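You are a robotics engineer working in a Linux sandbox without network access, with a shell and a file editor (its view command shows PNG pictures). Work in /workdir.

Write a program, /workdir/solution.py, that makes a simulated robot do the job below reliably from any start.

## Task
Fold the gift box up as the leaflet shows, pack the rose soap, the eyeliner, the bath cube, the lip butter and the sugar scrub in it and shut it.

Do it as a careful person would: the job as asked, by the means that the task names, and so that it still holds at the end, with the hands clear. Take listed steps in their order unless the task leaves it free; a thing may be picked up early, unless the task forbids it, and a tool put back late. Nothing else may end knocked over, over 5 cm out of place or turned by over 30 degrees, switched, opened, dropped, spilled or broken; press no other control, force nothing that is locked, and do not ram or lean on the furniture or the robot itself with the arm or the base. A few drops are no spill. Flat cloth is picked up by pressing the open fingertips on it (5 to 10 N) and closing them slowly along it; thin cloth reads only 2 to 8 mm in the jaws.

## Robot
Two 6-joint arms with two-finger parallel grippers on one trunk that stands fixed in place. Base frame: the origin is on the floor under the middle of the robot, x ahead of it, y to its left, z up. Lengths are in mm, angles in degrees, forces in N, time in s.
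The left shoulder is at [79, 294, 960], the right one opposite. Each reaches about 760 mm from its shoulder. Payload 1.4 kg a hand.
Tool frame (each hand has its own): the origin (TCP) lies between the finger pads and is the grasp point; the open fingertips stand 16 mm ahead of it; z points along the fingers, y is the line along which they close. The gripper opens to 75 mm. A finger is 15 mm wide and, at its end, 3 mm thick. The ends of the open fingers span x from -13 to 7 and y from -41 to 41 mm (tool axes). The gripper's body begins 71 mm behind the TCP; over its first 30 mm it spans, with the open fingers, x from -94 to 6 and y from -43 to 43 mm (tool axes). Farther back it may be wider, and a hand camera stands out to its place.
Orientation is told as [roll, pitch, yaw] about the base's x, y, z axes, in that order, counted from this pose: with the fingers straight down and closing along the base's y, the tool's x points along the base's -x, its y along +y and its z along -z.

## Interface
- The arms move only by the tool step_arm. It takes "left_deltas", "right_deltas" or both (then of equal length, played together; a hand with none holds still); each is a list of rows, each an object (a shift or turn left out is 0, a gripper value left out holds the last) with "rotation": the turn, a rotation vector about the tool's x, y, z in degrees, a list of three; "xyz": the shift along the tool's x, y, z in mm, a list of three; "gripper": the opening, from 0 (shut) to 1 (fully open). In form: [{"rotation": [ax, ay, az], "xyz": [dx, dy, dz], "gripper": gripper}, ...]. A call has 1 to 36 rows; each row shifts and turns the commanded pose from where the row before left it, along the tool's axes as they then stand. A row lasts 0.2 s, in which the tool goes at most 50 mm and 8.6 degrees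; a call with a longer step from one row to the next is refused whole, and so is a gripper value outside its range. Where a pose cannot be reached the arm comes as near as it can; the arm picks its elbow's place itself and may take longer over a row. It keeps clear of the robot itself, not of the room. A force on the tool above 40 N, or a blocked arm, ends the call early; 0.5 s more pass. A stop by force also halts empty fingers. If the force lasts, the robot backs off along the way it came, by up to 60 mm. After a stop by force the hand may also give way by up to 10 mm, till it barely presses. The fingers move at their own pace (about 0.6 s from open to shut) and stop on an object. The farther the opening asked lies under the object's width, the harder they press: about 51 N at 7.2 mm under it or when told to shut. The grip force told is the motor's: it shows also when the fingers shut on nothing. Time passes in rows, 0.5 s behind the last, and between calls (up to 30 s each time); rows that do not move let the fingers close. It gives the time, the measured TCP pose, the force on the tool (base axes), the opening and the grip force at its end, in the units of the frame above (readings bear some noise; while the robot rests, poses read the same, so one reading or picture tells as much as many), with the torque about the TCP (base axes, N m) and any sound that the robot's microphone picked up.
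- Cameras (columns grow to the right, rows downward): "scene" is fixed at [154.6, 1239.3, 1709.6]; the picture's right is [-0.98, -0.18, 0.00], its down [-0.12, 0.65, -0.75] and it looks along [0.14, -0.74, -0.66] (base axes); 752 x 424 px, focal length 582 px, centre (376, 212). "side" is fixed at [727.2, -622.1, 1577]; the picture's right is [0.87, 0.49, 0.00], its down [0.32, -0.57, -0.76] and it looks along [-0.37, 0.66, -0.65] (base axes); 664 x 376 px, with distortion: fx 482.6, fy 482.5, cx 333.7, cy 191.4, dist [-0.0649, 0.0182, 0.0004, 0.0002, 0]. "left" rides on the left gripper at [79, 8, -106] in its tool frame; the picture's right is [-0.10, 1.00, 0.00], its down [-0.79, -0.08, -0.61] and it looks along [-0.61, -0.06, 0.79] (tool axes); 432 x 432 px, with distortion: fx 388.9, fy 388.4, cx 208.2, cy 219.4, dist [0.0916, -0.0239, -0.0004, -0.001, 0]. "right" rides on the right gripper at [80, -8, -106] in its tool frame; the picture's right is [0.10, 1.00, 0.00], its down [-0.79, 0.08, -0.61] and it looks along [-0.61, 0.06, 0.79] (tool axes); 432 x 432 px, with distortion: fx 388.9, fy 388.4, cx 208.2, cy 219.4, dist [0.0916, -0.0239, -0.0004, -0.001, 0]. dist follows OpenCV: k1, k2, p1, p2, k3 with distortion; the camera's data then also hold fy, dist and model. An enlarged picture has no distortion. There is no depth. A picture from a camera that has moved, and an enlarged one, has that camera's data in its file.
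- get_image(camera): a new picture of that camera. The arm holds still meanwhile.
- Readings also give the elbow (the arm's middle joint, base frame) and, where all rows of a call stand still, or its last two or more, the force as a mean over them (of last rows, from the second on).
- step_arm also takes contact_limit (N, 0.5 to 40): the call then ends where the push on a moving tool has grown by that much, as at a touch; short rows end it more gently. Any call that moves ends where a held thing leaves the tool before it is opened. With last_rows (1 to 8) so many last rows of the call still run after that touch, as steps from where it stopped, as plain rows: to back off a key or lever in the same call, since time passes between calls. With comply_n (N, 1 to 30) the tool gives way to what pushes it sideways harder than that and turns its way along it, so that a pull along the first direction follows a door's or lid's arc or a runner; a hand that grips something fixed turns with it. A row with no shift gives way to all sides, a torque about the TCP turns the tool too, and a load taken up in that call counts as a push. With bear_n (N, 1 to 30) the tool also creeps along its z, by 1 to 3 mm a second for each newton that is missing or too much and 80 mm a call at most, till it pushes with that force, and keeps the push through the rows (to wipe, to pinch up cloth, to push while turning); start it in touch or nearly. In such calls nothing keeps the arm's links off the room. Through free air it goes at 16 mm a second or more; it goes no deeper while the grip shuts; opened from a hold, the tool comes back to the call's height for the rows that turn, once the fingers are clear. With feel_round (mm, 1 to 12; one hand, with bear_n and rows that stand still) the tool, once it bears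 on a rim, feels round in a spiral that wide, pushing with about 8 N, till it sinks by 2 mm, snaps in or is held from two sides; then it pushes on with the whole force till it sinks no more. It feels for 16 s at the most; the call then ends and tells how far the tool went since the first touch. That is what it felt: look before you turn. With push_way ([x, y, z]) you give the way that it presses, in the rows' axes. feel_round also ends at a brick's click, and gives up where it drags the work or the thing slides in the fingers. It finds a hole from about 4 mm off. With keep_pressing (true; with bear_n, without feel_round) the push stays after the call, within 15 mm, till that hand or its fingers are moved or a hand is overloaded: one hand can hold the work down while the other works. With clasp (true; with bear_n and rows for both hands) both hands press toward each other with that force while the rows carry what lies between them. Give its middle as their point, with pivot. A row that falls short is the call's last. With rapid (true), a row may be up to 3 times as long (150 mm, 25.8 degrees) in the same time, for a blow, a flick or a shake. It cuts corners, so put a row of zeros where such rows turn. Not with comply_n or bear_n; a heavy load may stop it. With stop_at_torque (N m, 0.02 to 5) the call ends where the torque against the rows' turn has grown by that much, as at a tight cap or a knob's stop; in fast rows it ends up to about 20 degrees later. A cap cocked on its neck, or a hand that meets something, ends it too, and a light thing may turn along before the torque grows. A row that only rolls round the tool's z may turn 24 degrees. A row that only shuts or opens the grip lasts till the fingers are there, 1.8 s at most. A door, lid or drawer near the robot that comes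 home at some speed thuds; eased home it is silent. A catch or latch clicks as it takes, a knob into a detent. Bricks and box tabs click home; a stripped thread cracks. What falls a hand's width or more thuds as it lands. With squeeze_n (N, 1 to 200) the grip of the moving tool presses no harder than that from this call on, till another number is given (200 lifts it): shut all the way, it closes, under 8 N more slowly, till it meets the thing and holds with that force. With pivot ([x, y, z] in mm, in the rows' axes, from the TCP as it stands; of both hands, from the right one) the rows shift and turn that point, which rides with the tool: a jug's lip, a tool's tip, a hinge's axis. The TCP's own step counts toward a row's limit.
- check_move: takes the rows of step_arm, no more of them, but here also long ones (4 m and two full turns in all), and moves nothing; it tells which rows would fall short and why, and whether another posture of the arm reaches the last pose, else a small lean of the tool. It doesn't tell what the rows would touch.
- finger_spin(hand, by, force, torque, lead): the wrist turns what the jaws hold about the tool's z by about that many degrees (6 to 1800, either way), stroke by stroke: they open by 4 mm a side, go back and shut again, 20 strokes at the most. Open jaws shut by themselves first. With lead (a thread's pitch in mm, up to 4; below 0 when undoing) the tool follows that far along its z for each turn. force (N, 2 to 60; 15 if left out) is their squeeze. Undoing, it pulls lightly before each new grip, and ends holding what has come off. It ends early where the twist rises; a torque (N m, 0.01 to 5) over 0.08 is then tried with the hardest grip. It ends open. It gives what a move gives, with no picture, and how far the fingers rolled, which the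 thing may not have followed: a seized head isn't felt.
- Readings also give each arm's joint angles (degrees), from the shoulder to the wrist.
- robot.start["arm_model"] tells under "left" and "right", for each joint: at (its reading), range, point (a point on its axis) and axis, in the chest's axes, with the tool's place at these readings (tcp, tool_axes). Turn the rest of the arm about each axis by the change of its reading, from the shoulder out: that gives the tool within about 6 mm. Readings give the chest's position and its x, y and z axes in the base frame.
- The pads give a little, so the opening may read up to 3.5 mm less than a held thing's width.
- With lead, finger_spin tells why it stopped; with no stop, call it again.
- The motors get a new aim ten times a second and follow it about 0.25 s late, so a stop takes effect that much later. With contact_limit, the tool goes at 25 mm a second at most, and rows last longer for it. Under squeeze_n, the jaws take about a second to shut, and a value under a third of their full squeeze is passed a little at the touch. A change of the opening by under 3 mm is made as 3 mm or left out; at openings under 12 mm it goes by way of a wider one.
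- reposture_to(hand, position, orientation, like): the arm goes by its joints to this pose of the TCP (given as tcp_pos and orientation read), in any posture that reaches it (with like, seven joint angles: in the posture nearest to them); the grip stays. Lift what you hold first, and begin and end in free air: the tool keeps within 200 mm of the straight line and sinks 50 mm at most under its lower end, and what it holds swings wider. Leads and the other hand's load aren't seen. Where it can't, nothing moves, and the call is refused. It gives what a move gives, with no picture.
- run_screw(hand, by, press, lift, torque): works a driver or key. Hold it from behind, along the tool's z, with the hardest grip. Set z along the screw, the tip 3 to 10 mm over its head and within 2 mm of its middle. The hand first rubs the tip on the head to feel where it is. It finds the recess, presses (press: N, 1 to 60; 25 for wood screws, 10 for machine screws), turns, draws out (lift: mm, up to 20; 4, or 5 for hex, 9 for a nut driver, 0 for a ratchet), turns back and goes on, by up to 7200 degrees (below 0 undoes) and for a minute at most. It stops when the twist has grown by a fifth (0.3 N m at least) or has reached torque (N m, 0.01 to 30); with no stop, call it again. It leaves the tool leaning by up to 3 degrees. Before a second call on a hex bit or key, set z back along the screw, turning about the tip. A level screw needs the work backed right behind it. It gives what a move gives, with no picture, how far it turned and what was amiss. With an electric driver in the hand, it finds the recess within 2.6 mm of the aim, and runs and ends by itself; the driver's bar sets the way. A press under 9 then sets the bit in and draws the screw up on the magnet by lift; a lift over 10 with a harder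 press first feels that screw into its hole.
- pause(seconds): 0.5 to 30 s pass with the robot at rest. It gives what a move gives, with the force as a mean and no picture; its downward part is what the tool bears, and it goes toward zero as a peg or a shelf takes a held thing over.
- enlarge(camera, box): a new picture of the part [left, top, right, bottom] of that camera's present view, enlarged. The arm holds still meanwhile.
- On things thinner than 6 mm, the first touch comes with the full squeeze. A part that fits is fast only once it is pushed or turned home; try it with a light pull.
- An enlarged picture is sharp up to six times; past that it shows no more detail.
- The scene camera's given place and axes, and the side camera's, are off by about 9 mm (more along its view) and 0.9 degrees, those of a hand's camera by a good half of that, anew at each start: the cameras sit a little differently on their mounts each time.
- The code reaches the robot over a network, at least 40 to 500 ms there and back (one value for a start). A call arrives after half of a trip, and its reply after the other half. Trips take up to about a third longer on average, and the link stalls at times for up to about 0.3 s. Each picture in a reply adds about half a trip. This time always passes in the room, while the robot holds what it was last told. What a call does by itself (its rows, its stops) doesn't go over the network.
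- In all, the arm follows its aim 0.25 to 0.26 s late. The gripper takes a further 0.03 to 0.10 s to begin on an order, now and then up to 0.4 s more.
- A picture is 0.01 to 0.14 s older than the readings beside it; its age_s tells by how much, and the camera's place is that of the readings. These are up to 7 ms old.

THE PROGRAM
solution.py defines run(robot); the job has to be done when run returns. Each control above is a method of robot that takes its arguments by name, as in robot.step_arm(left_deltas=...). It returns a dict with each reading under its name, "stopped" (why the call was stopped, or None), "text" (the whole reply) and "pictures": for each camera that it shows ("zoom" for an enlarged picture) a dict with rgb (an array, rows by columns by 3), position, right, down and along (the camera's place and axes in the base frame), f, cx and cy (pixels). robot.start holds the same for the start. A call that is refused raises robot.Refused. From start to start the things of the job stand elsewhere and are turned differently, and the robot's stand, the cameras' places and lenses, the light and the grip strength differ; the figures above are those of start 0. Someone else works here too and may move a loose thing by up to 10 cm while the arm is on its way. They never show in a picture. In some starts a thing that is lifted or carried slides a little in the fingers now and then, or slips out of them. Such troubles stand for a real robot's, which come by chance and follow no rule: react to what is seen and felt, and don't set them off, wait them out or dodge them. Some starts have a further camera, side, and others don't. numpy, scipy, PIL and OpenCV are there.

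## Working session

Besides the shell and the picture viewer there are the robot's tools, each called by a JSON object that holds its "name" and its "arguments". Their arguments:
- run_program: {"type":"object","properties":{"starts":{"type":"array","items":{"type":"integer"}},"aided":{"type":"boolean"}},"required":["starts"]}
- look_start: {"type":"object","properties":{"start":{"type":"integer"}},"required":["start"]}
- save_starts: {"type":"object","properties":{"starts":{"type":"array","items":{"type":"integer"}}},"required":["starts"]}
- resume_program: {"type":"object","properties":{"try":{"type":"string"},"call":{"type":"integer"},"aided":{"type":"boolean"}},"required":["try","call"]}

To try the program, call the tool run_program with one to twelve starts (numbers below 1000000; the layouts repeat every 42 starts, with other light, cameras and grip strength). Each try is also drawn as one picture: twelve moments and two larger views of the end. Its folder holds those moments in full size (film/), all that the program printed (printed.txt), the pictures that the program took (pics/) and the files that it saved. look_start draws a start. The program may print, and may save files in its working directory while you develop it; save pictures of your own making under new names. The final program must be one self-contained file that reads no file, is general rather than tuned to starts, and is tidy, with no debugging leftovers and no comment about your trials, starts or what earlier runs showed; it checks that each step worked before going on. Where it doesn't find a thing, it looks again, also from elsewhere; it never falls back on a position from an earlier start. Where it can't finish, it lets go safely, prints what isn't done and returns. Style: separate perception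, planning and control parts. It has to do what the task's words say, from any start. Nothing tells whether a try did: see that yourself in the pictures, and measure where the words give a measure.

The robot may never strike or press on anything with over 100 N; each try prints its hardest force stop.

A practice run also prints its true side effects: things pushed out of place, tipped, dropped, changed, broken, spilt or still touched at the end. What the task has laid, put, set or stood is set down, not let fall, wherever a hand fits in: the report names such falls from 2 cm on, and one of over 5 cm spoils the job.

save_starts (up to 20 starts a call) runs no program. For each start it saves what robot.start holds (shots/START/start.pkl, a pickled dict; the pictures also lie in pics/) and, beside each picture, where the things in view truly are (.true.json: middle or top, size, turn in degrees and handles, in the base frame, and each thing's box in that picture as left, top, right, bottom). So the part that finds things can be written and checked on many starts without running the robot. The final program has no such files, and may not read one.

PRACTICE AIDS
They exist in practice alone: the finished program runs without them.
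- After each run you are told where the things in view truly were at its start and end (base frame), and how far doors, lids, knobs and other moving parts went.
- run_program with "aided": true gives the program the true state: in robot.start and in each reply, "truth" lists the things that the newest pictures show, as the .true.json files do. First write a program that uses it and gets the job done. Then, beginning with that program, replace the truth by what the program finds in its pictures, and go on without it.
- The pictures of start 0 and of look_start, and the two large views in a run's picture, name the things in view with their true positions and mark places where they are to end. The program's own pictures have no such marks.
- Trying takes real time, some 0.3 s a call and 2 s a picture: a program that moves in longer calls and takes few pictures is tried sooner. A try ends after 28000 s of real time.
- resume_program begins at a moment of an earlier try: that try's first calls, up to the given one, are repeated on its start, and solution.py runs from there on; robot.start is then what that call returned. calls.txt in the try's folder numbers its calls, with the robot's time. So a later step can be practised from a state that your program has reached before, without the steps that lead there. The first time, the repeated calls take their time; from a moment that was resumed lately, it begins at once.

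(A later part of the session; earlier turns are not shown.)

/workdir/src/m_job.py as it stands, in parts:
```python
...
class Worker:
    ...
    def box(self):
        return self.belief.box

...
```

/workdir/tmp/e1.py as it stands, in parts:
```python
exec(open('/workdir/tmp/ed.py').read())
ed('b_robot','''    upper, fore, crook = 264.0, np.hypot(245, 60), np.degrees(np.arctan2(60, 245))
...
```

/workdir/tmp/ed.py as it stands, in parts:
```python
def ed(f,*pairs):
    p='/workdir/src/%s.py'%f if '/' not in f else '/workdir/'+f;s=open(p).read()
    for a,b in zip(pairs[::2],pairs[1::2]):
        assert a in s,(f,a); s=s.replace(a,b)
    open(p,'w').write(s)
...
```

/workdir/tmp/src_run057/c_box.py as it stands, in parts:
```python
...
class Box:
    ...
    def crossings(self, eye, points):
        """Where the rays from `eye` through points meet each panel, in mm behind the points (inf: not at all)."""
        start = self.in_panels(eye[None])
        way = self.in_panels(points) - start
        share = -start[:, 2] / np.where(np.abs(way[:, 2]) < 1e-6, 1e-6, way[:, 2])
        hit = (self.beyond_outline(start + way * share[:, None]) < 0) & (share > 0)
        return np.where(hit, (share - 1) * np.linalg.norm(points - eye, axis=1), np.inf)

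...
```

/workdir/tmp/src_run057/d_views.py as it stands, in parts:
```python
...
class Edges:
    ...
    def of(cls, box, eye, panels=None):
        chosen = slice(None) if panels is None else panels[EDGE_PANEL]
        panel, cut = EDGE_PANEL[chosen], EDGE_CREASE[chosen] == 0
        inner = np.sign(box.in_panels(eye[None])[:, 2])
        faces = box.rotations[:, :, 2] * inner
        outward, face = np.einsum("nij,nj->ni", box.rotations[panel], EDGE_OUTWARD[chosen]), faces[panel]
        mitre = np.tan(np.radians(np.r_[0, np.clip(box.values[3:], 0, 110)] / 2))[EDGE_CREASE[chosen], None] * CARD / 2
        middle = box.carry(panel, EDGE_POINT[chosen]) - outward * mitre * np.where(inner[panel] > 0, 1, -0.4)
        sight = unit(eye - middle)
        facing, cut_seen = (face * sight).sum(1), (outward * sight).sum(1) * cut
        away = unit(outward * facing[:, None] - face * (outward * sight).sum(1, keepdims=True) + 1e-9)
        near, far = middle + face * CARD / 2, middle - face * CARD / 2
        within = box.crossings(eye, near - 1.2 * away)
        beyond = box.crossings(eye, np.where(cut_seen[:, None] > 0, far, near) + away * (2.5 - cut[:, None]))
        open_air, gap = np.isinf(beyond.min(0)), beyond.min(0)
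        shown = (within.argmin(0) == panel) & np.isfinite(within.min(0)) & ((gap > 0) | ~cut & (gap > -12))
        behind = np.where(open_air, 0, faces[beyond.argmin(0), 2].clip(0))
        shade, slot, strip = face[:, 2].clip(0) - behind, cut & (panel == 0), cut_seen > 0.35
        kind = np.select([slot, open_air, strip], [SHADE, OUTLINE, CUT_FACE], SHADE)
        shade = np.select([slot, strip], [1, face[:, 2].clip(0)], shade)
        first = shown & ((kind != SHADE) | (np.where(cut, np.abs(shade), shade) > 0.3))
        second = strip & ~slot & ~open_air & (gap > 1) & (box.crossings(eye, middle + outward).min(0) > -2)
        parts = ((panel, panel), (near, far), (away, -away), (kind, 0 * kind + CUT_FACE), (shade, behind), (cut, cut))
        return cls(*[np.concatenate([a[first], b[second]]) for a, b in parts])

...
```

```bash
cd /workdir && cat src/f_things.py src/c_box.py
```

```text
# ======================================================================================
# Perception: the leaflet and the gifts
# ======================================================================================

def find_leaflet(view, camera):
    """Place of the leaflet's lower edge, and how well it was found."""
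    image = np.log(view.rgb.min(2) + 20)
    place, score = np.array([700.0, 200, 0]), 0
    for inset, reach, step in ((25, (225, 400, 45), (25, 25, 7.5)), (10, (32, 32, 9), (8, 8, 3)), (5, (9, 9, 3), (3, 3, 1))):
        places = grid(place, reach, step)
        scores = outline_scores(view, camera, image, *rim_points(LEAFLET, inset), places, 0.35)
        place, score = places[scores.argmax()], scores.max()
    return place, score


def likeness(view, gift):
    """An image that is about 1 higher on a gift than around it. Black is darker or less red than wood and card."""
    if gift.hues is None:
        return np.log(view.rgb + 10) @ np.float32([-2, 0, 1]) / 0.4
    hue, saturation, value = np.moveaxis(cv2.cvtColor(view.rgb / 255, cv2.COLOR_RGB2HSV), -1, 0)
    half = np.ptp(gift.hues) / 2
    return between(wrap(hue - np.mean(gift.hues)), -half, half, 8) * saturation * value / (value + 0.06) / 0.14


def open_to_view(view, camera, box, leaflet):
    """The pixels that are not hidden by the robot, the leaflet or the raised parts of the box."""
    free = view.free.copy()
    for corners in [put(LEAFLET, leaflet)] + [box.corners([name]) for name in NAMES]:
        if corners[:, 2].max() > TABLE_Z + 25 and camera.depth(corners).min() > 10:
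            corners[:, 2] = np.maximum(corners[:, 2], TABLE_Z + 22)
            cv2.fillConvexPoly(free, cv2.convexHull(camera.project(corners).astype(np.int32)), 0)
    return free


def gift_scores(gift, level, camera, image, free, places, inset):
    """How well the outline of a gift shows at each of some places, on opposite sides alike: at most 1.

    The image holds the likeness and the three colours. Mainly a gift's top shows its colour, as its sides mirror what
    it lies on; where glare hides that colour, any change of colour counts in part.
    """
    top, outward = (put(points, places) for points in gift.rim())
    outward[..., :2] -= places[:, None, :2]
    top[..., 2] = level + gift.size[2]
    outline = top - UP * gift.size[2] * (((top - camera.position) * outward).sum(-1, keepdims=True) < 0)
    outside = camera.project(outline + inset * outward)
    changes = np.array([sample_image(image, camera.project(rim - inset * outward)) for rim in (top, outline)]) - sample_image(image, outside)
    steps = np.maximum(np.tanh(1.5 * changes[..., 0]), 0.6 * np.tanh(3 * np.abs(changes[..., 1:]).max(-1) - 0.3))
    steps = np.average(steps, 0, (0.85, 0.15) if level > TABLE_Z or gift.hues is None else (0.6, 0.4))
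    steps = np.where(camera.shows(outside) & (sample_image(free, outside) > 0.99), steps, 0.3)
    return 0.7 * np.minimum(steps, np.roll(steps, steps.shape[1] // 2, 1)).mean(1) + 0.3 * steps.mean(1)


def lettering(view, camera, gift, place, level):
    """How plainly light letters show on a black gift's top, which tells it from a shadow or a gap: 0 to 1."""
    middle = put(grid((0, 0, level + gift.size[2]), (22, 3, 0), (1, 1, 1)), place)
    tones = np.log(sample_image(view.tone, camera.project(middle)) + 10)
    return np.interp(np.ptp(np.percentile(tones, (30, 95))), (0.1, 0.3), (0, 1))


def find_gift(view, camera, gift, world):
    """Where a gift most likely lies in a picture: how well it shows there, its place and its level.

    It counts in a place's favour if the gift last lay there.
    """
    image = np.dstack([likeness(view, gift), np.log(view.rgb + 10)]).astype(np.float32)
    free, others = open_to_view(view, camera, world.box, world.leaflet), world.without(gift)
    cells = np.stack(np.meshgrid(np.arange(130, 860, 5.0), np.arange(-520, 520, 5.0), [TABLE_Z + 12]), -1)[:, :, 0]
    pixels = camera.project(cells)
    seen = camera.shows(pixels) * (camera.depth(cells) > 40) * sample_image(free, pixels)
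    values = sample_image(cv2.blur(image[..., 0], (5, 5)), pixels)
    near, around = (ndimage.gaussian_filter(values * seen, size) / (ndimage.gaussian_filter(seen, size) + 1e-6)
                    for size in (gift.size[1] / 15, gift.size[1] / 5 + 2))
    blobs = (near - around) * seen
    peaks = (blobs == ndimage.maximum_filter(blobs, 9)) & (blobs > 0.15)
    best = 0.0, None, TABLE_Z
    for cell in cells[peaks][np.argsort(-blobs[peaks])[:4 if gift.hues else 12]]:
        place, level, pixel = flat(cell), world.box.level(cell), camera.depth(cell) / camera.focal[0]
        for inset, reach, step, sweep, turning in ((4, 0.45 * gift.size[0], 4, 90, 10), (2.5, 6, 2, 12, 4), (1.8, 2.1, 0.7, 4, 1)):
            places = grid(place, (reach, reach, 0 if gift.round else sweep), (step, step, turning))
            scores = gift_scores(gift, level, camera, image, free, places, max(inset, 1.6 * pixel))
            weights = np.exp(100 * (scores - scores.max())) * (np.abs(places[:, 2] - places[scores.argmax(), 2]) < 25)
            place = weights @ places / weights.sum()
            level = world.box.level(place)
            if scores.max() < 0.4:
                break
        score = scores.max() * (1 if gift.hues else 0.65 + 0.35 * lettering(view, camera, gift, place, level))
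        if gift.place is not None and np.linalg.norm((place - gift.place)[:2]) < 15:
            score += 0.2
        if score > best[0] and others.beyond_things(flat(place, level + 18)) > 6:
            best = score, place, level
    return best


# ======================================================================================
# Models: the box
# ======================================================================================
# The flat blank has the axes u (to the box's right) and v (to its back); w is across the card.

CARD = 3.0
FLOOR_Z = TABLE_Z + CARD


@dataclass(frozen=True, eq=False)
class Panel:
    """A convex panel. Its first side is the crease to its parent; `cut` lists its cut edges as polylines."""
    parent: str
    hinge: tuple
    outward: tuple
    outline: tuple
    cut: tuple

    def mirrored(self, parent):
        def flip(points):
            return tuple((-u, v) for u, v in points)
        return Panel(parent, *flip((self.hinge, self.outward)), flip(self.outline), tuple(map(flip, self.cut)))


def _panels():
    def both(*lines):
        return lines + tuple(tuple((-u, v) for u, v in line) for line in lines)

    def trapezium(a, b):
        return ((-a[0], a[1]), a, b, (-b[0], b[1]))

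    def ear(s):
        rim = ((132.7, 84.6 * s), (132.7, 123.5 * s), (122.4, 143.5 * s), (84.4, 143.5 * s), (84.4, 84.6 * s))
        return Panel("right side", (108.0, 83.2 * s), (0, s), ((84.4, 83.2 * s), (132.7, 83.2 * s)) + rim[1:-1], (rim,))

    wing = ((77.6, 145.7), (85.9, 147.7), (94.7, 153.3), (104.6, 164.0), (113.3, 177.8), (122.2, 195.8),
            (122.2, 278.6), (77.6, 296.3))
    right = {
        "side": Panel("base", (81.5, 0.0), (1, 0), ((81.5, -84.6), (81.5, 84.6), (134.6, 84.6), (134.6, -84.6)),
                      (((134.6, -84.6), (134.6, 84.6)),)),
        "front ear": ear(-1), "back ear": ear(1),
        "wing": Panel("lid", (76.8, 237.0), (1, 0), wing[-1:] + wing[:-1], (wing,))}
    panels = {
        "base": Panel(None, (0.0, 0.0), (0, 1), trapezium((81.5, -86.5), (81.5, 86.5)), ()),
        "front": Panel("base", (0.0, -86.5), (0, -1), trapezium((82.8, -86.5), (82.8, -141.0)),
                       both(((82.8, -88.0), (82.8, -141.0)))),
        "top": Panel("front", (0.0, -139.5), (0, -1), trapezium((79.0, -139.5), (79.0, -146.3)), ()),
        "inner": Panel("top", (0.0, -146.3), (0, -1), trapezium((79.0, -146.3), (76.0, -197.4)),
                       both(((79.0, -146.3), (76.0, -197.4), (63.0, -197.4)), ((60.1, -200.5), (29.5, -200.5)))
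                       + (((26.0, -197.4), (-26.0, -197.4)),)),
        "back": Panel("base", (0.0, 86.5), (0, 1), trapezium((81.7, 86.5), (81.7, 139.8)),
                      both(((81.7, 88.0), (81.7, 139.8)))),
        "lid": Panel("back", (0.0, 139.5), (0, 1), trapezium((77.4, 139.5), (77.4, 302.4)), ()),
        "tuck": Panel("lid", (0.0, 302.4), (0, 1), trapezium((72.1, 302.4), (60.5, 347.3)),
                      (((72.1, 304.0), (60.5, 347.3), (-60.5, 347.3), (-72.1, 304.0)),))}
    for name, panel in right.items():
        panels["right " + name] = panel
        panels["left " + name] = panel.mirrored(panel.parent.replace("right", "left"))
    return panels


PANELS = _panels()
NAMES = list(PANELS)
INDEX = {name: i for i, name in enumerate(NAMES)}
SLOTS = [((s * 26.8, -81.7), (s * 62.5, -81.7), (s * 62.5, -78.0), (s * 26.8, -78.0)) for s in (1, -1)]
_PLANES = [polygon_planes(panel.outline) for panel in PANELS.values()]
SIDE_NORMALS = np.array([np.resize(n, (8, 2)) for n, _ in _PLANES])
SIDE_OFFSETS = np.array([np.resize(d, 8) for _, d in _PLANES])


class Box:
    """The box's state: x, y and yaw of its base, then the angle of each crease."""

    def __init__(self, values):
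        self.values = np.array(values, float)
        self.axes = turn(UP * self.values[2])
        self.centre = flat(self.values, TABLE_Z + CARD / 2)
        rotations, origins = [self.axes], [self.centre]
        for name, angle in zip(NAMES[1:], self.values[3:]):
            panel = PANELS[name]
            rotation, origin = rotations[INDEX[panel.parent]], origins[INDEX[panel.parent]]
            hinge = flat(panel.hinge)
            bent = rotation @ turn([panel.outward[1] * angle, -panel.outward[0] * angle, 0])
            rotations.append(bent)
            origins.append(origin + (rotation - bent) @ hinge)
        self.rotations, self.origins = np.array(rotations), np.array(origins)

    @classmethod
    def blank(cls, x, y, yaw):
        return cls([x, y, yaw] + [0] * (len(NAMES) - 1))

    @staticmethod
    def slot(name):
        return 2 + INDEX[name]

    def __getitem__(self, name):
        return self.values[self.slot(name)]

    @property
    def place(self):
        return self.values[:3]

    def moved(self, place):
        return Box(np.concatenate([place, self.values[3:]]))

    def bent(self, angles):
        values = self.values.copy()
        for name, angle in angles.items():
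            values[self.slot(name)] = angle
        return Box(values)

    def at(self, u, v, height=0.0):
        """A point in the base's axes, at a height over the table."""
        return flat(self.centre + self.axes @ [u, v, 0], TABLE_Z + height)

    def local(self, points):
        return (points - flat(self.centre, TABLE_Z)) @ self.axes

    def level(self, place):
        """What a thing at a place lies on: the box's floor or the table."""
        return FLOOR_Z if np.abs(self.local(flat(place))[:2]).max() < 80 else TABLE_Z

    def on(self, name, u, v, w=0.0):
        """Where a point of the flat blank is now."""
        return self.origins[INDEX[name]] + self.rotations[INDEX[name]] @ [u, v, w]

    def carry(self, owners, points):
        return self.origins[owners] + np.einsum("nij,nj->ni", self.rotations[owners], points)

    def in_panels(self, points):
        """Points in the axes of each panel: panels x 3 x points."""
        return self.rotations.transpose(0, 2, 1) @ (np.ascontiguousarray(points.T) - self.origins[..., None])

    @staticmethod
    def beyond_outline(local):
        """How far points, given for each panel, lie outside its outline."""
        return (SIDE_NORMALS @ local[:, :2] - SIDE_OFFSETS[..., None]).max(1)

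    def distances(self, points):
        """Distance of points to each panel: panels x points."""
        local = self.in_panels(points)
        return np.sqrt(np.maximum(self.beyond_outline(local), 0)**2 + local[:, 2]**2) - CARD / 2

    def crossings(self, eye, points):
        """Where the rays from `eye` through points meet each panel, in mm behind the points (inf: not at all)."""
        start = self.in_panels(eye[None])
        way = self.in_panels(points) - start
        share = -start[:, 2] / np.where(np.abs(way[:, 2]) < 1e-6, 1e-6, way[:, 2])
        hit = (self.beyond_outline(start + way * share[:, None]) < 0) & (share > 0)
        return np.where(hit, (share - 1) * np.linalg.norm(points - eye, axis=1), np.inf)

    def corners(self, names=NAMES):
        return np.vstack([self.origins[INDEX[name]] + PANELS[name].outline @ self.rotations[INDEX[name], :, :2].T for name in names])


# ======================================================================================
# Models: the other things on the table
# ======================================================================================

LEAFLET_SLOPE = np.array([cosd(60), 0.0, sind(60)])
LEAFLET = np.array([TABLE_Z * UP + s * 203 * Y + h * 293 * LEAFLET_SLOPE for s, h in ((-1, 0), (1, 0), (1, 1), (-1, 1))])


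def beyond_leaflet(points, place):
    """Distance to the wedge that the leaflet's stand fills."""
    local = (points - flat(place, TABLE_Z)) @ turn(UP * place[2])
    depth, width, _ = LEAFLET[2]
    return np.max([local @ cross(LEAFLET_SLOPE, Y), local[..., 0] - depth - 15, np.abs(local[..., 1]) - width], 0)


@dataclass(eq=False)
class Gift:
    """A gift: its size and range of hues (none for black), and once it is found its place (x, y, yaw) and level."""
    name: str
    size: tuple
    round: bool
    hues: tuple
    place: np.ndarray = None
    level: float = TABLE_Z
    set_down: bool = False

    @property
    def radius(self):
        return self.size[0] / 2 if self.round else np.hypot(*self.size[:2]) / 2

    @property
    def period(self):
        return 90 if self.size[0] == self.size[1] else 180

    @property
    def middle(self):
        return flat(self.place, self.level + self.size[2] / 2)

    def found(self, place, level):
        """Take a new place; of the turns that look alike, the one nearest to the last is kept."""
        if self.place is not None:
            place = flat(place, self.place[2] + (0 if self.round else wrap(place[2] - self.place[2], self.period)))
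        self.place, self.level = place, level

    def rim(self):
        """Points around its foot and the outward directions there, in its own axes."""
        if self.round:
            outward = np.array([heading(angle) for angle in range(0, 360, 15)])
            return outward * self.radius, outward
        outward = np.repeat([X, Y, -X, -Y], 6, 0)
        along = np.cross(UP, outward) * np.tile(np.linspace(-0.8, 0.8, 6), 4)[:, None]
        return (outward + along) * self.size / 2, outward

    def top(self, places):
        """Points around its top and in the middle, when it lies on the table at each of some places."""
        return put(np.r_[self.rim()[0], [[0, 0, 0]]] + UP * (TABLE_Z + self.size[2]), places)

    def distance(self, points):
        local = (points - flat(self.place, self.level)) @ turn(UP * self.place[2])
        if self.round:
            local = np.stack([np.hypot(local[..., 0], local[..., 1]), 0 * local[..., 0], local[..., 2]], -1)
        high = np.multiply(self.size, [0.5, 0.5, 1])
        return beyond_box(local, high * [-1, -1, 0], high)


def all_gifts():
    return [Gift("rose soap", (60, 40, 20), False, (305, 361)), Gift("eyeliner", (75, 20, 18), False, None),
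            Gift("bath cube", (38, 38, 20), False, (85, 200)), Gift("lip butter", (38, 38, 19), True, (33, 70)),
            Gift("sugar scrub", (42, 42, 20), True, (200, 232))]


class Table:
    """The part of the table's top that is known to be there: between the things on it, as it stands about square to the robot."""
    DIRECTIONS = np.array([heading(side + skew) for side in range(0, 360, 90) for skew in (-8, 0, 8)])

    def __init__(self, box, leaflet, gifts):
        points = np.vstack([box.corners(["base"]), box.at(0, 220), put(LEAFLET, leaflet), [gift.middle for gift in gifts]])
        self.reaches = (points @ self.DIRECTIONS.T).max(0)

    def beyond(self, points):
        return (points @ self.DIRECTIONS.T - self.reaches).max(-1)
```

```bash
cd /workdir && cat src/i_pairs.py; cat tmp/t99.py; cat tmp/t54.py
```

```text
# ======================================================================================
# Planning: folding with two hands
# ======================================================================================

@dataclass(frozen=True, eq=False)
class Move:
    """What one hand does: it comes from `hover` to the first of its steps; `work` names the panels it may touch.

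    `boxes` holds the box's state at each step. The hand stays a while after `peak` steps, so that the crease sets.
    """
    side: str
    hover: Step
    steps: list
    work: tuple
    cost: float
    boxes: list = None
    peak: int = None

    def key_steps(self):
        return self.steps[:-1:max(len(self.steps) // 8, 1)] + [self.steps[-1], self.hover]

    def room(self, world):
        if not self.boxes:
            return world.room(self.side, self.key_steps(), self.work)
        room = replace(world, box=self.boxes[0]).room(self.side, [self.hover, self.steps[0]], self.work)
        for i in range(len(self.steps) - 1, 0, -4):
            if room > 0:
                room = min(room, replace(world, box=self.boxes[i]).room(self.side, [self.steps[i]], self.work))
        return room


def feasible(world, moves, count):
    """The cheapest moves that an arm can make, with their cost and spheres."""
    found = []
    for move in sorted(moves, key=lambda move: move.cost):
        room = move.room(world)
        if room > 0:
            found.append((move.cost + 0.5 * max(12 - room, 0), move, world.spheres(move.side, move.key_steps())))
            if len(found) == count:
                break
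    return found


def plan_one(world, moves):
    """The best of some moves while the other arm stays where it is."""
    plans = [Plan(cost + 0.03 * world.effort(move.side, world.posture(move.side, move.hover)), (move,))
             for cost, move, _ in feasible(world, moves, 10)]
    return min(plans, key=lambda plan: plan.cost, default=Plan())


def plan_pair(world, holds, moves):
    """The best pair of a hold for one hand and a move for the other."""
    best, pairs = Plan(), []
    for side in SIGN:
        if found := feasible(world.alone(side), [move for move in moves if move.side == side], 30):
            pairs += itertools.product(feasible(world.alone(OTHER[side]), [hold for hold in holds if hold.side != side], 200), found)
    for (hold_cost, hold, holding), (move_cost, move, moving) in sorted(pairs, key=lambda pair: pair[0][0] + pair[1][0]):
        if hold_cost + move_cost >= best.cost:
            break
        room = min((between_arms(moving, centres) - RADII).min() for centres in holding[:-1])
        cost = hold_cost + move_cost + 0.5 * max(20 - room, 0)
        if room > 0 and cost < best.cost:
            best = Plan(cost, (hold, move))
    return best


def holds_on(box, side, spots, force):
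    """Ways to press panels that lie on the table down with the shut fingers; a spot is panel, u, v and cost."""
    holds = []
    for (name, u, v, cost), yaw, lean in itertools.product(spots, range(0, 360, 30), (0, 15, -15, 28, -28)):
        step = fingertip_at(box.at(u, v, CARD), hand_axes(heading(yaw), 0, lean), -UP, force)
        hover = step.pressing(NO_FORCE).shifted(UP * HOVER)
        holds.append(Move(side, hover, [step], (name, "front", "top"), cost + 0.5 * abs(lean)))
    return holds


def ear_pushes(box, side, ear, peak):
    """Ways to push an ear round with the shut fingers.

    At first the fingertips lead and push low and far out, or else the side wall would tip in and jam the ear on the card
    below. That matters less once the wall's other ear props it.
    """
    signs = np.sign(PANELS[ear].hinge)
    propped = any(box[name] > 50 for name in NAMES[1:] if PANELS[name].parent == PANELS[ear].parent)
    angles = np.linspace(box[ear] - 24, peak, int((peak - box[ear]) / 12) + 4)
    bent = [box.bent({ear: angle}) for angle in angles]
    touches = [(b.on(ear, *signs * [81.5 + 12, 83.2 + np.interp(b[ear], (45, 90), (47, 44))], -CARD / 2),
                b.rotations[INDEX[ear], :, 2]) for b in bent]
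    touches = [(flat(point, max(point[2], TABLE_Z + 11)), toward) for point, toward in touches]
    outward, inward = signs[0] * box.axes[:, 0], -signs[1] * box.axes[:, 1]
    moves = []
    for yaw, lean, slant in itertools.product(range(-120, 121, 20), (0, 12, -12, 24), (0, 8, 16, -10)):
        upright = hand_axes(turn(UP * yaw) @ cross(inward, UP), 0, lean)
        slanted = [turn(cross(UP, outward) * slant * np.clip((100 - angle) / 70, 0, 1)) @ upright for angle in angles]
        early = max(finger_lead(axes, unit(flat(toward)), 38) for axes, (_, toward) in zip(slanted[1:5], touches[1:]))
        leads = [max(finger_lead(axes, toward, 38), 0) for axes, (_, toward) in zip(slanted, touches)]
        if max(leads) < 26:
            steps = [fingertip_at(point - toward * lead, axes, toward, 0.01 * max(angle, 0))
                     for (point, toward), lead, axes, angle in zip(touches, leads, slanted, angles)]
            cost = 0.2 * abs(lean) + 0.1 * abs(slant) + 0.4 * max(leads[5:], default=0) + max(early + 2, 0)
            cost += 0 if propped else max(abs(yaw + 24 * signs.prod()) - 17, 0) * np.interp(early, (-10, -2), (0, 1.5))
            moves.append(Move(side, steps[0].shifted(UP * 60), steps, (ear,), cost))
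    return moves


def plan_ear(world, ear):
    """One hand holds the blank down while the other pushes an ear in."""
    box, sign = world.box, np.sign(PANELS[ear].hinge[0])
    if "front" in ear:
        holds = holds_on(box, "left", [("base", -30 * sign, 40, 0), ("back", 0, 125, 0), ("lid", 0, 170, 3)], 22)
        holds += holds_on(box, "right", [("inner", -55 * sign, -175, 10), ("inner", -20 * sign, -185, 10)], 22)
    else:
        holds = holds_on(box, "right", [("front", u, -120, 0) for u in (0, -45, 45)], 22)
    return plan_pair(world, holds, [move for side in SIGN for move in ear_pushes(box, side, ear, 150)])


# Angles of the front wall, its top and the inner wall; how far out the finger bears on that; tilt and opening of the hand.
ROLL = ((50, 3, 20, 24, 42, 0), (70, 3, 20, 27, 30, 0), (86, 4, 22, 29, 15, 0), (89, 13, 38, 30, 10, 26), (87, 28, 42, 33, 8, 46),
        (85, 36, 56, 36, 5, 52), (85, 38, 75, 37, 0, 52), (86, 42, 92, 38, 0, 46), (88, 46, 106, 39, 0, 36), (89, 52, 116, 41, 0, 24),
        (90, 58, 120, 43, 0, 13))
FRONT_WALL = ("front", "top", "inner", "left front ear", "right front ear")
CREASE = 120.0  # the moment at which a long crease yields, in N mm


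def front_rolls(box, side):
    """Ways to raise the front wall and roll the inner wall over the ears.

    The shut fingers lift the flap and carry it up. Then the jaws open: the inner finger wipes the inner wall over and
    down, starting near its root so that the wall's top bends first, and the outer one comes down behind the wall.
    An inner wall that is bent already wouldn't carry the flap up, so then the jaws come open and the outer finger helps.
    """
    outward = -box.axes[:, 1]
    straight = box["top"] + box["inner"] < 45
    _, reach, height = box.local(box.on("inner", 0, -197.4 if straight else -168, -CARD / 2))
    if straight:
        reach, low = min(reach, -176), np.clip(height / 2 - 2, 4, 28)
        lead = (reach - 10, low, 45), (reach + 8, low, 45), (-168, 28, 48)
    else:
        low = max(height + 6, 38)
        lead = (reach - 40, low, 45), (reach, low, 45), (-81, 72, 45), (-57, 74, 45), (-47, 63, 22)
    keys = [(box.at(0, v, up), NO_FORCE, tilt, 0 if straight else 46) for v, up, tilt in lead]
    for front, top, inner, radius, tilt, opening in ROLL if straight else ROLL[7:]:
        bent = box.bent({"front": front, "top": top, "inner": inner})
        slope = front + top + inner
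        wipe = np.clip(abs(slope - 180) / 60, 0, 0.5)
        force = np.array([0, -wipe, 1]) * CREASE / (radius + 7) if opening else UP * CREASE / (radius + 60)
        keys.append((bent.on("inner", 0, -146.3 - radius, -CARD / 2 - 2.5 * max(sind(slope - tilt), 0)),
                     bent.rotations[INDEX["inner"]] @ force, tilt, opening))
    moves = []
    for u, lean, flip in itertools.product((-50, -42, -56), (22, 30, 14), (1, -1)):
        steps = []
        for point, force, tilt, opening in keys:
            contact = np.array([7 * np.sign(lean), -flip * opening / 2, 0])
            pose = Pose.placing(contact, point + u * box.axes[:, 0], hand_axes(outward, -tilt, lean, flip))
            steps.append(Step(pose, opening, force, contact))
        moves.append(Move(side, steps[0].shifted(UP * 45), steps + [replace(steps[-1], opening=0)], FRONT_WALL,
                          0.3 * abs(u + 50) + 0.8 * abs(lean - 22)))
    return moves


def ridge_presses(box, side):
    """Ways to press the far end of the rolled wall's top down with the shut fingers."""
    presses = []
    for u, yaw, lean, tilt in itertools.product((72, 64), range(0, 360, 15), (0, 12, -12, 24, -24), (0, 12, -12)):
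        step = Step(Pose(box.at(u, -80, 60), box.axes @ hand_axes(heading(yaw), tilt, lean)), 0)
        presses.append(Move(side, step.shifted(UP * 40), [step], FRONT_WALL + ("right side",),
                            0.4 * abs(lean) + 0.4 * abs(tilt) + 20 * abs(sind(yaw))))
    return presses


def plan_roll(world):
    """The left hand holds the floor down while the right one rolls the front wall, and then presses that wall home."""
    box = world.box
    world, rolled = (replace(world, box=box.bent(dict(zip(FRONT_WALL, angles)))) for angles in ((0, 0, 20), ROLL[-1][:3]))
    rolls, presses = [], ridge_presses(box, "left")
    for _, roll, _ in feasible(world.alone("right"), front_rolls(box, "right"), 4):
        pinch = roll.steps[-2]
        press = plan_one(rolled.with_arm("right", world.posture("right", pinch), pinch.opening), presses)
        if press.moves:
            rolls.append(replace(roll, cost=roll.cost + press.cost))
    spots = [("base", u, v, 0.1 * (v - 30) + 0.2 * (u + 45)) for u in (0, -25, -45) for v in (30, 48)]
    return plan_pair(world, holds_on(box, "left", spots, 26), rolls)
exec(open('/workdir/tmp/lib.py').read())
D=pickle.load(open('/workdir/runs/057_start74/dev.pkl','rb'));W={v['call']:v for v in D['views']}
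for shift,calls in ((24,(672,674,676,678,680)),(48,(683,685,687,689,691)),(24,(661,663,665))):
    b=Belief();b.mean,b.covariance=W[661]['mean'].copy(),W[661]['cov'].copy();b.expect(shift=shift)
    for c in calls:
        v=W[c];V=View(v['name'],dict(v['meta'],rgb=cv2.imdecode(v['png'],1)),v['postures'],v['openings'])
        print(c,'%.2f'%b.update(V),b.box.place,b.doubts()[:3],{n:(int(b.box[n]),int(b.spread(n))) for n in ('back','lid','tuck','front')})
# replay inspections with the recorded views: prior = true state before + what expect() gave
exec(open('/workdir/tmp/dv.py').read())
import os
from multiprocessing import Pool
def groups(s):
    V=DS(s);off=offset(V);G={}
    for r in V:
        if 'gift' not in r and r['group']: G.setdefault(r['group'],[]).append(r)
    return G,off
def truth_of(g):
    age=np.abs([r['age'] for r in g]);i=age.argmin(0);return np.r_[g[0]['true'][:3],[g[k]['true'][3+j] for j,k in enumerate(i)]],age.min(0)
def prior(g,prev):
    _,B,_=mk(g[0]);T,age=truth_of(g)
    for n in NAMES[1:]:
        j=Box.slot(n)
        if B.spread(n)<2 and prev is not None and abs(B.mean[j]-prev[j])>3: B.mean[j]=prev[j]
    return B,T,age
def one(a):
    s,key,g,prev,off=a;B,T,age=prior(g,prev);doubt=[n for n in NAMES[1:] if B.spread(n)>DOUBT];sh=[];t=time.time()
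    for k,r in enumerate(g):
        v,_,_=mk(r)
        if v.name=='scene' and k: B.expect(shift=4*k)
        sh.append(B.update(v))
        if k and sh[-1]>GOOD_FIT and B.doubts()[:3].max()<2 and B.doubts().max()<3+k-1: done=True;break
    else: done=False
    e=B.mean[:BOX_VALUES]-T;e[:3]-=off
    bad={short(n)+'*'*(n in doubt):'%d%+d/%d'%(T[Box.slot(n)],e[Box.slot(n)],B.spread(n)) for n in NAMES[1:] if (abs(e[Box.slot(n)])>5 and age[INDEX[n]-1]<4 and n not in('top','inner')) or B.spread(n)>DOUBT}
    return s,key,len(sh),len(g),done,np.round(sh,2),e[:3],bad,time.time()-t,[e[Box.slot(n)] for n in doubt if B.spread(n)<DOUBT]
if __name__=='__main__':
    A=[]
    for s in [int(x) if x.isdigit() else x for x in sys.argv[1:]] or (41,1,18,21,12):
        G,off=groups(s);prev=None
        for key,g in G.items():
            if key>int(os.environ.get("FROM",0)): A.append((s,key,g,prev,off))
            prev=truth_of(g)[0]
    R=Pool(2).map(one,A,1)
    for r in R:
        if r[7] or not r[4] or np.abs(r[6]).max()>4: print(r[0],r[1],'%d/%d'%r[2:4],'ok' if r[4] else 'OPEN',' '.join('%d'%(100*x) for x in r[5][:7]),r[6].astype(int),str(r[7]).replace("'",''))
    print(len(R),'open',sum(not r[4] for r in R),'wrong',sum(r[4] and bool(r[7]) for r in R),'time',np.percentile([r[8] for r in R],(50,90)),'err',np.percentile(np.abs(sum((r[9] for r in R),[])),(50,90)),'share',np.percentile(np.concatenate([r[5] for r in R if r[4]])*100,(2,10,50)))
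```

```bash
cd /workdir && python3 tmp/t99.py > tmp/t99a.txt; python3 - <<'E'
exec(open('tmp/ed.py').read())
ed('src/d_views.py',"within = box.crossings(eye, near - 1.2 * away)","within = box.crossings(eye, near - away * (2.4 - 1.2 * cut[:, None]))")
E
python3 tmp/t99.py > tmp/t99b.txt; cut -c1-150 tmp/t99a.txt; echo; cut -c1-150 tmp/t99b.txt; cat tmp/ed.py; cat tmp/t100.py
```

```text
672 0.76 [412.6  97.9  -4.5] [0.7 1.7 0.3] {'back': (42, 8), 'lid': (28, 10), 'tuck': (59, 1), 'front': (91, 1)}
674 0.43 [412.6  97.9  -4.5] [0.7 1.7 0.3] {'back': (42, 8), 'lid': (28, 10), 'tuck': (59, 1), 'front': (91, 1)}
676 0.45 [412.6  97.9  -4.5] [0.7 1.7 0.3] {'back': (42, 8), 'lid': (28, 10), 'tuck': (59, 1), 'front': (91, 1)}
678 0.59 [412.6  97.9  -4.5] [0.7 1.7 0.3] {'back': (42, 8), 'lid': (28, 10), 'tuck': (59, 1), 'front': (91, 1)}
680 0.91 [412.6  97.9  -4.6] [0.6 1.7 0.3] {'back': (42, 8), 'lid': (28, 10), 'tuck': (59, 1), 'front': (91, 1)}
683 0.67 [412.2  91.8  -4.7] [0.7 1.2 0.2] {'back': (36, 1), 'lid': (-2, 1), 'tuck': (59, 1), 'front': (92, 1)}
685 0.54 [412.2  91.8  -4.7] [0.7 1.2 0.2] {'back': (36, 1), 'lid': (-2, 1), 'tuck': (59, 1), 'front': (92, 1)}
687 0.39 [412.2  91.8  -4.7] [0.7 1.2 0.2] {'back': (36, 1), 'lid': (-2, 1), 'tuck': (59, 1), 'front': (92, 1)}
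689 0.36 [412.2  91.8  -4.7] [0.7 1.2 0.2] {'back': (36, 1), 'lid': (-2, 1), 'tuck': (59, 1), 'front': (92, 1)}
691 0.59 [412.2  91.8  -4.7] [0.7 1.2 0.2] {'back': (36, 1), 'lid': (-2, 1), 'tuck': (59, 1), 'front': (92, 1)}
661 0.83 [412.4  99.2  -4.5] [0.7 1.7 0.5] {'back': (42, 8), 'lid': (28, 10), 'tuck': (59, 1), 'front': (91, 1)}
663 0.58 [412.4  99.2  -4.5] [0.7 1.7 0.5] {'back': (42, 8), 'lid': (28, 10), 'tuck': (59, 1), 'front': (91, 1)}
665 0.64 [412.8  98.5  -4.8] [0.6 1.6 0.4] {'back': (42, 8), 'lid': (28, 10), 'tuck': (59, 1), 'front': (91, 1)}

672 0.90 [409.3  52.5  -4.8] [0.6 0.7 0.1] {'back': (5, 1), 'lid': (26, 1), 'tuck': (59, 0), 'front': (90, 0)}
674 0.94 [409.4  52.3  -4.8] [0.5 0.6 0.1] {'back': (2, 0), 'lid': (29, 1), 'tuck': (59, 0), 'front': (90, 0)}
676 0.99 [409.3  52.3  -4.9] [0.4 0.5 0.1] {'back': (1, 0), 'lid': (30, 0), 'tuck': (58, 0), 'front': (90, 0)}
678 0.98 [409.3  52.3  -4.8] [0.4 0.4 0.1] {'back': (1, 0), 'lid': (31, 0), 'tuck': (58, 0), 'front': (90, 0)}
680 0.94 [409.4  52.   -4.9] [0.4 0.4 0.1] {'back': (0, 0), 'lid': (31, 0), 'tuck': (58, 0), 'front': (90, 0)}
683 0.89 [409.3  52.1  -4.8] [0.6 0.8 0.1] {'back': (5, 1), 'lid': (25, 1), 'tuck': (59, 1), 'front': (90, 0)}
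685 0.96 [408.9  52.2  -4.9] [0.5 0.6 0.1] {'back': (1, 0), 'lid': (29, 0), 'tuck': (59, 0), 'front': (90, 0)}
687 0.95 [408.9  52.   -4.9] [0.4 0.5 0.1] {'back': (1, 0), 'lid': (30, 0), 'tuck': (59, 0), 'front': (90, 0)}
689 0.90 [408.9  52.1  -4.9] [0.4 0.5 0.1] {'back': (1, 0), 'lid': (30, 0), 'tuck': (59, 0), 'front': (90, 0)}
691 0.95 [409.   52.   -4.9] [0.4 0.4 0.1] {'back': (1, 0), 'lid': (31, 0), 'tuck': (58, 0), 'front': (90, 0)}
661 0.63 [412.4  99.2  -4.5] [0.7 1.7 0.5] {'back': (42, 8), 'lid': (28, 10), 'tuck': (59, 1), 'front': (91, 1)}
663 0.61 [413.   99.6  -4.9] [0.6 1.6 0.4] {'back': (42, 8), 'lid': (28, 10), 'tuck': (59, 1), 'front': (91, 1)}
665 0.59 [413.   99.6  -4.9] [0.6 1.6 0.4] {'back': (42, 8), 'lid': (28, 10), 'tuck': (59, 1), 'front': (91, 1)}
def ed(f,*pairs):
    p='/workdir/src/%s.py'%f if '/' not in f else '/workdir/'+f;s=open(p).read()
    for a,b in zip(pairs[::2],pairs[1::2]):
        assert a in s,(f,a); s=s.replace(a,b)
    open(p,'w').write(s)
def between(f,a,b,new):
    p='/workdir/src/%s.py'%f if '/' not in f else '/workdir/'+f;s=open(p).read();i=s.index(a);j=s.index(b,i) if b else len(s)
    open(p,'w').write(s[:i]+new+s[j:])
exec(open('/workdir/tmp/lib.py').read())
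D=pickle.load(open('/workdir/runs/057_start74/dev.pkl','rb'));W={v['call']:v for v in D['views']};ims=[]
for c,place in ((672,None),(672,(410,52,-5)),(661,(410,52,-5))):
    b=Belief();b.mean,b.covariance=W[661]['mean'].copy(),W[661]['cov'].copy();b.expect(shift=24,place=place)
    v=W[c];im=cv2.imdecode(v['png'],1);V=View(v['name'],dict(v['meta'],rgb=im),v['postures'],v['openings']);b.mask(V);cam=b.camera(V)
    print(b._search_place(V),b.box.values)
    E,px,_,_=Edges.of(b.box,cam.position,b.sure_panels()).seen(V,cam);im=(im*(0.5+0.5*V.free[...,None])).astype(np.uint8)
    for p,k in zip(px,E.kind): cv2.circle(im,tuple(p.astype(int)),1,[(255,255,0),(0,255,0),(0,255,255)][k],-1)
    ims.append(im[:,200:600]);print(b.update(V),b.box.place)
montage(ims,3)
```

```bash
cd /workdir && time python3 tmp/t54.py 057_start74 057_start72 057_start63 057_start70 053_start46 053_start52 | cut -c1-170; cat src/j_lid.py | head -215
```

```text
057_start74 588 2/2 OPEN 94 91 [0 0 0] {lw: 95+1/15}
057_start74 660 6/15 ok 55 63 60 57 60 90 [0 0 0] {bac*: 0+5/1, lid*: 32-6/1}
057_start74 759 7/15 ok 67 44 38 63 43 86 91 [0 0 0] {bac*: 0+5/2, lid*: 32-6/2, rw: 92+10/1}
057_start72 177 2/2 ok 92 64 [0 0 0] {rfe: -8+8/0, rbe: -8+8/0}
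057_start72 274 2/2 OPEN 93 93 [0 0 0] {lbe*: 4+80/20}
057_start72 553 2/2 OPEN 85 78 [0 0 0] {lfe: 89-1/15}
057_start72 566 2/2 OPEN 82 73 [0 0 0] {lfe: 89+0/15}
057_start72 774 2/2 ok 95 96 [0 0 0] {lw: 96-6/2}
057_start63 111 2/2 ok 86 99 [0 0 0] {rfe: -12+12/0, rbe: -12+12/0}
057_start63 581 2/2 OPEN 94 86 [0 0 0] {bac*: 90-70/8, lid*: 7-3/8}
057_start63 597 2/2 OPEN 0 61 [6 2 0] {bac*: 90-48/8, lid*: 5+9/10, ls: 89-6/0}
053_start46 96 2/2 ok 92 92 [0 0 0] {rfe: -7+7/0, rbe: -7+7/0}
053_start52 557 2/2 OPEN 96 95 [0 0 0] {rw*: 9+5/12}
053_start52 792 2/2 ok 0 90 [1 0 0] {lw: 97-7/2}
236 open 7 wrong 7 time [0.6 1.5] err [0.6 1.9] share [61.6 83.6 94. ]


# ======================================================================================
# Planning: the lid
# ======================================================================================

LID_LENGTH, TUCK_LENGTH = 162.9, 44.9
LID_CREASE, RIDGE = np.array([86.5, 54.5]), np.array([-78.0, 56.0])  # v and height; the ridge is the front wall's inner edge
HOOKED = 14.0
TUCKED, SHUT = 169.0, 182.0


def swung(box, angle):
    """The box with the lid swung up from the table: first the back wall rises, then the lid bends. At 180 it is level."""
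    back = min(angle - box["lid"], 90)
    return box.bent({"back": back, "lid": angle - back})


def swing(box):
    return box["back"] + box["lid"]


def lid_lifts(box, side, peak=62):
    """Ways to take the lid by its tuck, lift it off the table with the back wall, and let it down till it rests."""
    angles = np.r_[np.linspace(box["back"], peak, 14), np.linspace(peak, rest_angle(peak), 6)[1:]]
    boxes = [box.bent({"back": angle, "tuck": min(box["tuck"], max(110 - angle, box["tuck"] - 20))}) for angle in angles]
    moves = []
    for u, lean, flip in itertools.product((0, -35, 35), (0, 15, -15, 30, -30), (1, -1)):
        steps = [Step(Pose(b.on("tuck", u, 302.4 + 20) + b.rotations[INDEX["lid"], :, 1] * b["back"] / 30,
                           hand_axes(box.axes[:, 1], swing(b) + b["tuck"] - 90, lean, flip)), 0) for b in boxes]
        opened = replace(steps[0], opening=24)
        moves.append(Move(side, Step(opened.pose.backed(50), 24), [opened, steps[0]] + steps, ("tuck",),
                          0.1 * abs(u) + 0.4 * abs(lean), boxes[:1] * 2 + boxes, 16))
    return moves


def lid_push(box, axes, u, reach, moment=CREASE):
    """The step at which the shut fingers bear on the outside of the lid, `reach` from its crease."""
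    toward = box.rotations[INDEX["lid"], :, 2]
    lead = max(finger_lead(axes, toward, LID_LENGTH - reach), 0)
    return fingertip_at(box.on("lid", u, 139.5 + reach, -CARD / 2 - lead), axes, toward, moment / reach)


def behind_lid(box, step):
    """The step from which fingers come under the lid, clear of its end."""
    v = ((box.corners() - step.pose.point) @ box.axes[:, 1]).max()
    return step.pressing(NO_FORCE).shifted((max(v, 0) + 25) * box.axes[:, 1] + 15 * UP)


def back_pushes(box, side):
    """Ways to push the back wall upright.

    A push on the lid may bend the lid's crease instead. So the fingers only lift the lid out of their way,
    run down it, and push on the wall itself.
    """
    moves = []
    for slant, u, lean, flip in itertools.product((60, 53, 46), (0, 30, -30), (0, 15, -15), (1, -1)):
        axes, steep = hand_axes(box.axes[:, 1], -slant, lean, flip), max(126 - slant + box["lid"] / 4, swing(box))
        keys = np.r_[np.linspace((max(swing(box) - 8, 7), 130), (steep, 130), 12), np.linspace((steep, 130), (steep, 50), 6)[1:]]
        boxes = [swung(box, angle) for angle, _ in keys]
        steps = [lid_push(b, axes, u, reach, CREASE / 2) for b, (_, reach) in zip(boxes, keys)]
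        steps += steps[-1].line(Step(Pose(box.at(u, 137, 22), axes), 0), 5)
        walls = [box.bent({"back": angle}) for angle in np.linspace(36, 90, 8)]
        steps += [fingertip_at(b.on("back", u, 86.5 + 36, -CARD / 2), axes, b.rotations[INDEX["back"], :, 2], b["back"] / 18) for b in walls]
        boxes += boxes[-1:] * 5 + walls
        hover, peak = behind_lid(box, steps[0]), len(steps)
        steps += steps[-1].pressing(NO_FORCE).line(Step(Pose(box.at(u, 220, 45), axes), 0), 10)
        boxes[len(keys):] = walls[-1:] * (len(steps) - len(keys))
        moves.append(Move(side, hover, steps, ("back", "lid", "tuck"), 0.8 * (60 - slant) + 0.1 * abs(u) + 0.3 * abs(lean), boxes, peak))
    return moves


def astride(box, u, slant, lean, flip, slack=1.5):
    """The step at which the jaws stand astride the front wall, with the inner finger hooked over its ridge."""
    opening = (10 + HOOKED * sind(slant) + slack) / cosd(slant)
    pad = [0, flip * (opening - slack) / 2, -HOOKED]
    return Step(Pose.placing(pad, box.at(u, *RIDGE), hand_axes(box.axes[:, 1], slant, lean, flip)), opening)


def on_finger(box, slant, depth):
    """The box with the tuck's end on the back of the hooked finger, or just before it, at a depth behind the finger's end."""
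    along, across = depth - HOOKED, np.interp(depth, (0, 32, 80), (2.5, 7.5, 22))
    ahead = LID_CREASE[0] - RIDGE[0] + along * sind(slant) - across * cosd(slant)
    up = RIDGE[1] - LID_CREASE[1] + along * cosd(slant) + across * sind(slant)
    cosine = (ahead**2 + up**2 - LID_LENGTH**2 - TUCK_LENGTH**2) / (2 * LID_LENGTH * TUCK_LENGTH)
    tuck = max(np.degrees(np.arccos(min(cosine, 1))), box["tuck"])
    slope = bearing((ahead, up)) + bearing((LID_LENGTH + TUCK_LENGTH * cosd(tuck), TUCK_LENGTH * sind(tuck)))
    return box.bent({"back": 90, "lid": 90 - slope, "tuck": tuck})


def shutting(box):
    """Rows of the box's state, the slant of the hooked finger and how far it is drawn out, and the lid's resistance.

    The lid comes over till the tuck's end is at the hooked finger. That finger rights itself, which bends the tuck,
    and then guides it into the box like a shoehorn.
    """
    first = np.interp(box["tuck"], (30, 60), (55, 41))
    bending = [(on_finger(box, slant, depth), slant, 0, 2) for slant, depth in np.linspace((first, 66), (16, 54), 9)]
    rows = [(swung(box, angle), first, 0, 1) for angle in np.linspace(swing(box) - 8, swing(bending[0][0]), 25)] + bending
    bent = bending[-1][0].bent({"lid": 0, "tuck": 100})
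    rows += [(swung(bent, angle), 16, 0, 3.5) for angle in np.linspace(swing(bending[-1][0]), TUCKED, 11)[1:]]
    rows += [(swung(bent, TUCKED + drawn / 12), 16 + drawn / 3, drawn, 3.5) for drawn in (0, 5, 10, 16, 24, 36, 50)]
    return rows + [(swung(bent, angle), *rows[-1][1:]) for angle in np.linspace(swing(rows[-1][0]), SHUT, 7)[1:]]


def shoehorns(box, side):
    """Ways to hold the box by its front wall and to guide the tuck in."""
    rows, moves = shutting(box), []
    boxes = [row[0].bent({"tuck": 100}) for row in rows]
    for u, lean, flip in itertools.product((0, -20, 20), (0, 12, -12, 24, -24), (1, -1)):
        steps = [astride(box, u, slant, lean, flip, 1.5 + min(drawn, 10)).shifted(UP * drawn) for _, slant, drawn, _ in rows]
        opened = astride(box, u, rows[0][1], lean, flip, 14)
        moves.append(Move(side, opened.shifted(UP * 55), [opened] + steps[1:], FRONT_WALL + ("tuck", "lid"),
                          0.1 * abs(u) + 0.5 * abs(lean), boxes))
    return moves


def lid_pushes(box, side):
    """Ways to push the lid over from behind and down."""
    rows, moves = shutting(box), []
    for u, yaw, slant in itertools.product((0, 30, -30), range(0, 360, 30), (38, 30, 46)):
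        upright, steps = box.axes @ hand_axes(heading(yaw)), []
        for state, _, _, resistance in rows:
            axes = turn(-box.axes[:, 0] * np.interp(swing(state), (110, 150), (slant, 26))) @ upright
            steps.append(lid_push(state, axes, u, np.interp(swing(state), (65, 95), (130, 100)), resistance * CREASE))
        lead = finger_lead(steps[0].pose.axes, rows[0][0].rotations[INDEX["lid"], :, 2], 33)
        moves.append(Move(side, behind_lid(box, steps[0]), steps, ("lid", "tuck"),
                          0.1 * abs(u) + 0.3 * abs(slant - 38) + 0.5 * max(lead, 0), [row[0] for row in rows]))
    return moves


def plan_shut(world):
    return plan_pair(world, shoehorns(world.box, "right"), lid_pushes(world.box, "left"))


def floor_holds(box):
    """Ways for the right hand to hold the floor down, clear of the rising lid."""
    spots = [("base", u, v, 0.1 * (v + 45) + 0.1 * abs(u)) for u in (0, -40, 40) for v in (-45, -20)]
    return [replace(hold, steps=2 * hold.steps, boxes=[box, swung(box, 92)]) for hold in holds_on(box, "right", spots, 20)]


def plan_back(world):
    return plan_pair(world, floor_holds(world.box), back_pushes(world.box, "left"))


def plan_lift(world):
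    """The lid is lifted off the table where the back wall can then be raised, and the box be packed and shut."""
    box = world.box
    lifted, standing = (replace(world, box=swung(box, angle)) for angle in (20, 42))
    later = packing_cost(standing)
    for planner, state in ((plan_shut, standing), (plan_back, lifted)):
        if later == np.inf or (later := later + planner(state).cost) == np.inf:
            return Plan()
    plan = plan_pair(world, floor_holds(box), lid_lifts(box, "left"))
    return Plan(plan.cost + later, plan.moves)


# ======================================================================================
# Planning: the gifts
# ======================================================================================

BEDS = {"rose soap": (-28, 36), "eyeliner": (0, -48), "bath cube": (34, 36), "lip butter": (-30, -11), "sugar scrub": (29, -10)}
LOW_CARRY, HIGH_CARRY = 30.0, 72.0
# Kinds of holds: their leans, skews and tilts, and whether they take the near end.
PLAIN = (0, 15, -15, 30, -30, 42, -45), (0,), (0,), (False,)
AWKWARD = range(-45, 46, 9), (0, 10, -10, 20, -20, 32, -32), (0, 14, -14), (False,)
REMOTE = (36, 42, 46, -36, -42, -46), *AWKWARD[1:3], (True,)


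@dataclass(frozen=True, eq=False)
class Grip:
    """A hand's hold on a gift: the bearing of the jaws in the gift's axes, and the hand's lean and tilt.

    Jaws that come askew turn the gift as they close. A gift at the end of the arm's reach is taken by its `near_end`.
    """
    side: str
    gift: Gift
    across: float
    lean: float
    skew: float
    tilt: float
    near_end: bool

    @property
    def width(self):
        return self.gift.size[0 if self.across % 180 == 0 else 1]

    @property
    def offset(self):
        return self.near_end * (4 if self.gift.round else (sum(self.gift.size[:2]) - self.width) * 0.4)

    @property
    def place(self):
        return self.gift.place + [0, 0, self.skew]

    def step(self, place, level, opening=0.0):
        """Where the hand is when the gift lies at a place."""
        across = heading(place[2] + self.across)
        height = 4 + 6 * cosd(self.lean) + 7 * abs(sind(self.lean)) + self.width / 2 * abs(sind(self.tilt))
        point = flat(place, level + height) + np.sign(self.lean) * self.offset * cross(UP, across)
        return Step(Pose.placing([0, 0, -6], point, hand_axes(across, self.tilt, self.lean)), opening)

    def around(self, gap):
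        width = self.width if self.gift.round else (self.width + 20 * abs(sind(self.skew))) / cosd(self.skew)
        return self.step(self.place, self.gift.level, min(width + 2 * gap, JAWS))

    @property
    def lookout(self):
        """The step at which the open hand points at the gift from above the box's walls."""
        pose = self.around(0).pose
        return Step(pose.backed(-45 / pose.axes[2, 2]).shifted(UP * 12), JAWS)


def grips(world, gift, kind=PLAIN):
    """The holds of a kind that can be taken on a gift where it lies, each with its cost."""
real	2m6.433s
user	4m4.385s
sys	0m2.638s
```

```bash
cd /workdir && cp src/d_views.py tmp/d_new.py && cp tmp/src_run057/d_views.py tmp/d_old.py && diff tmp/d_old.py tmp/d_new.py; cp tmp/d_old.py src/d_views.py; time python3 tmp/t54.py 057_start74 057_start72 057_start63 057_start70 053_start46 053_start52 | cut -c1-170; cp tmp/d_new.py src/d_views.py
```

```text
176c176
<         within = box.crossings(eye, near - 1.2 * away)
---
>         within = box.crossings(eye, near - away * (2.4 - 1.2 * cut[:, None]))
057_start74 660 15/15 OPEN 69 56 63 64 57 71 49 [ 2 40  0] {inn: 91-2/15, bac*: 0+37/1, lid*: 32-35/1, rbe: 68+0/15, lbe: 84+0/15, lw: 95+6/0}
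057_start74 759 15/15 OPEN 74 63 62 73 31 76 55 [ 2 42  1] {inn*: 91-2/15, bac*: 0+36/1, lid*: 32-33/1, rbe*: 68+0/15, lbe*: 84+0/15, lw: 95+9/1}
057_start72 177 2/2 ok 92 64 [0 0 0] {rfe: -8+8/0, rbe: -8+8/0}
057_start72 553 2/2 OPEN 82 76 [0 0 0] {lfe: 89-1/15}
057_start72 566 2/2 OPEN 77 68 [0 0 0] {lfe: 89+0/15}
057_start72 774 2/2 ok 83 98 [0 0 0] {lw: 96-6/2}
057_start63 111 2/2 ok 86 99 [0 0 0] {rfe: -12+12/0, rbe: -12+12/0}
053_start46 96 2/2 ok 92 93 [0 0 0] {rfe: -7+7/0, rbe: -7+7/0}
053_start52 792 2/2 ok 0 98 [0 8 0] {lw: 97-7/2}
236 open 4 wrong 5 time [0.5 1.3] err [0.6 1.9] share [71. 85. 95.]
real	2m18.026s
user	4m26.875s
sys	0m2.517s
```

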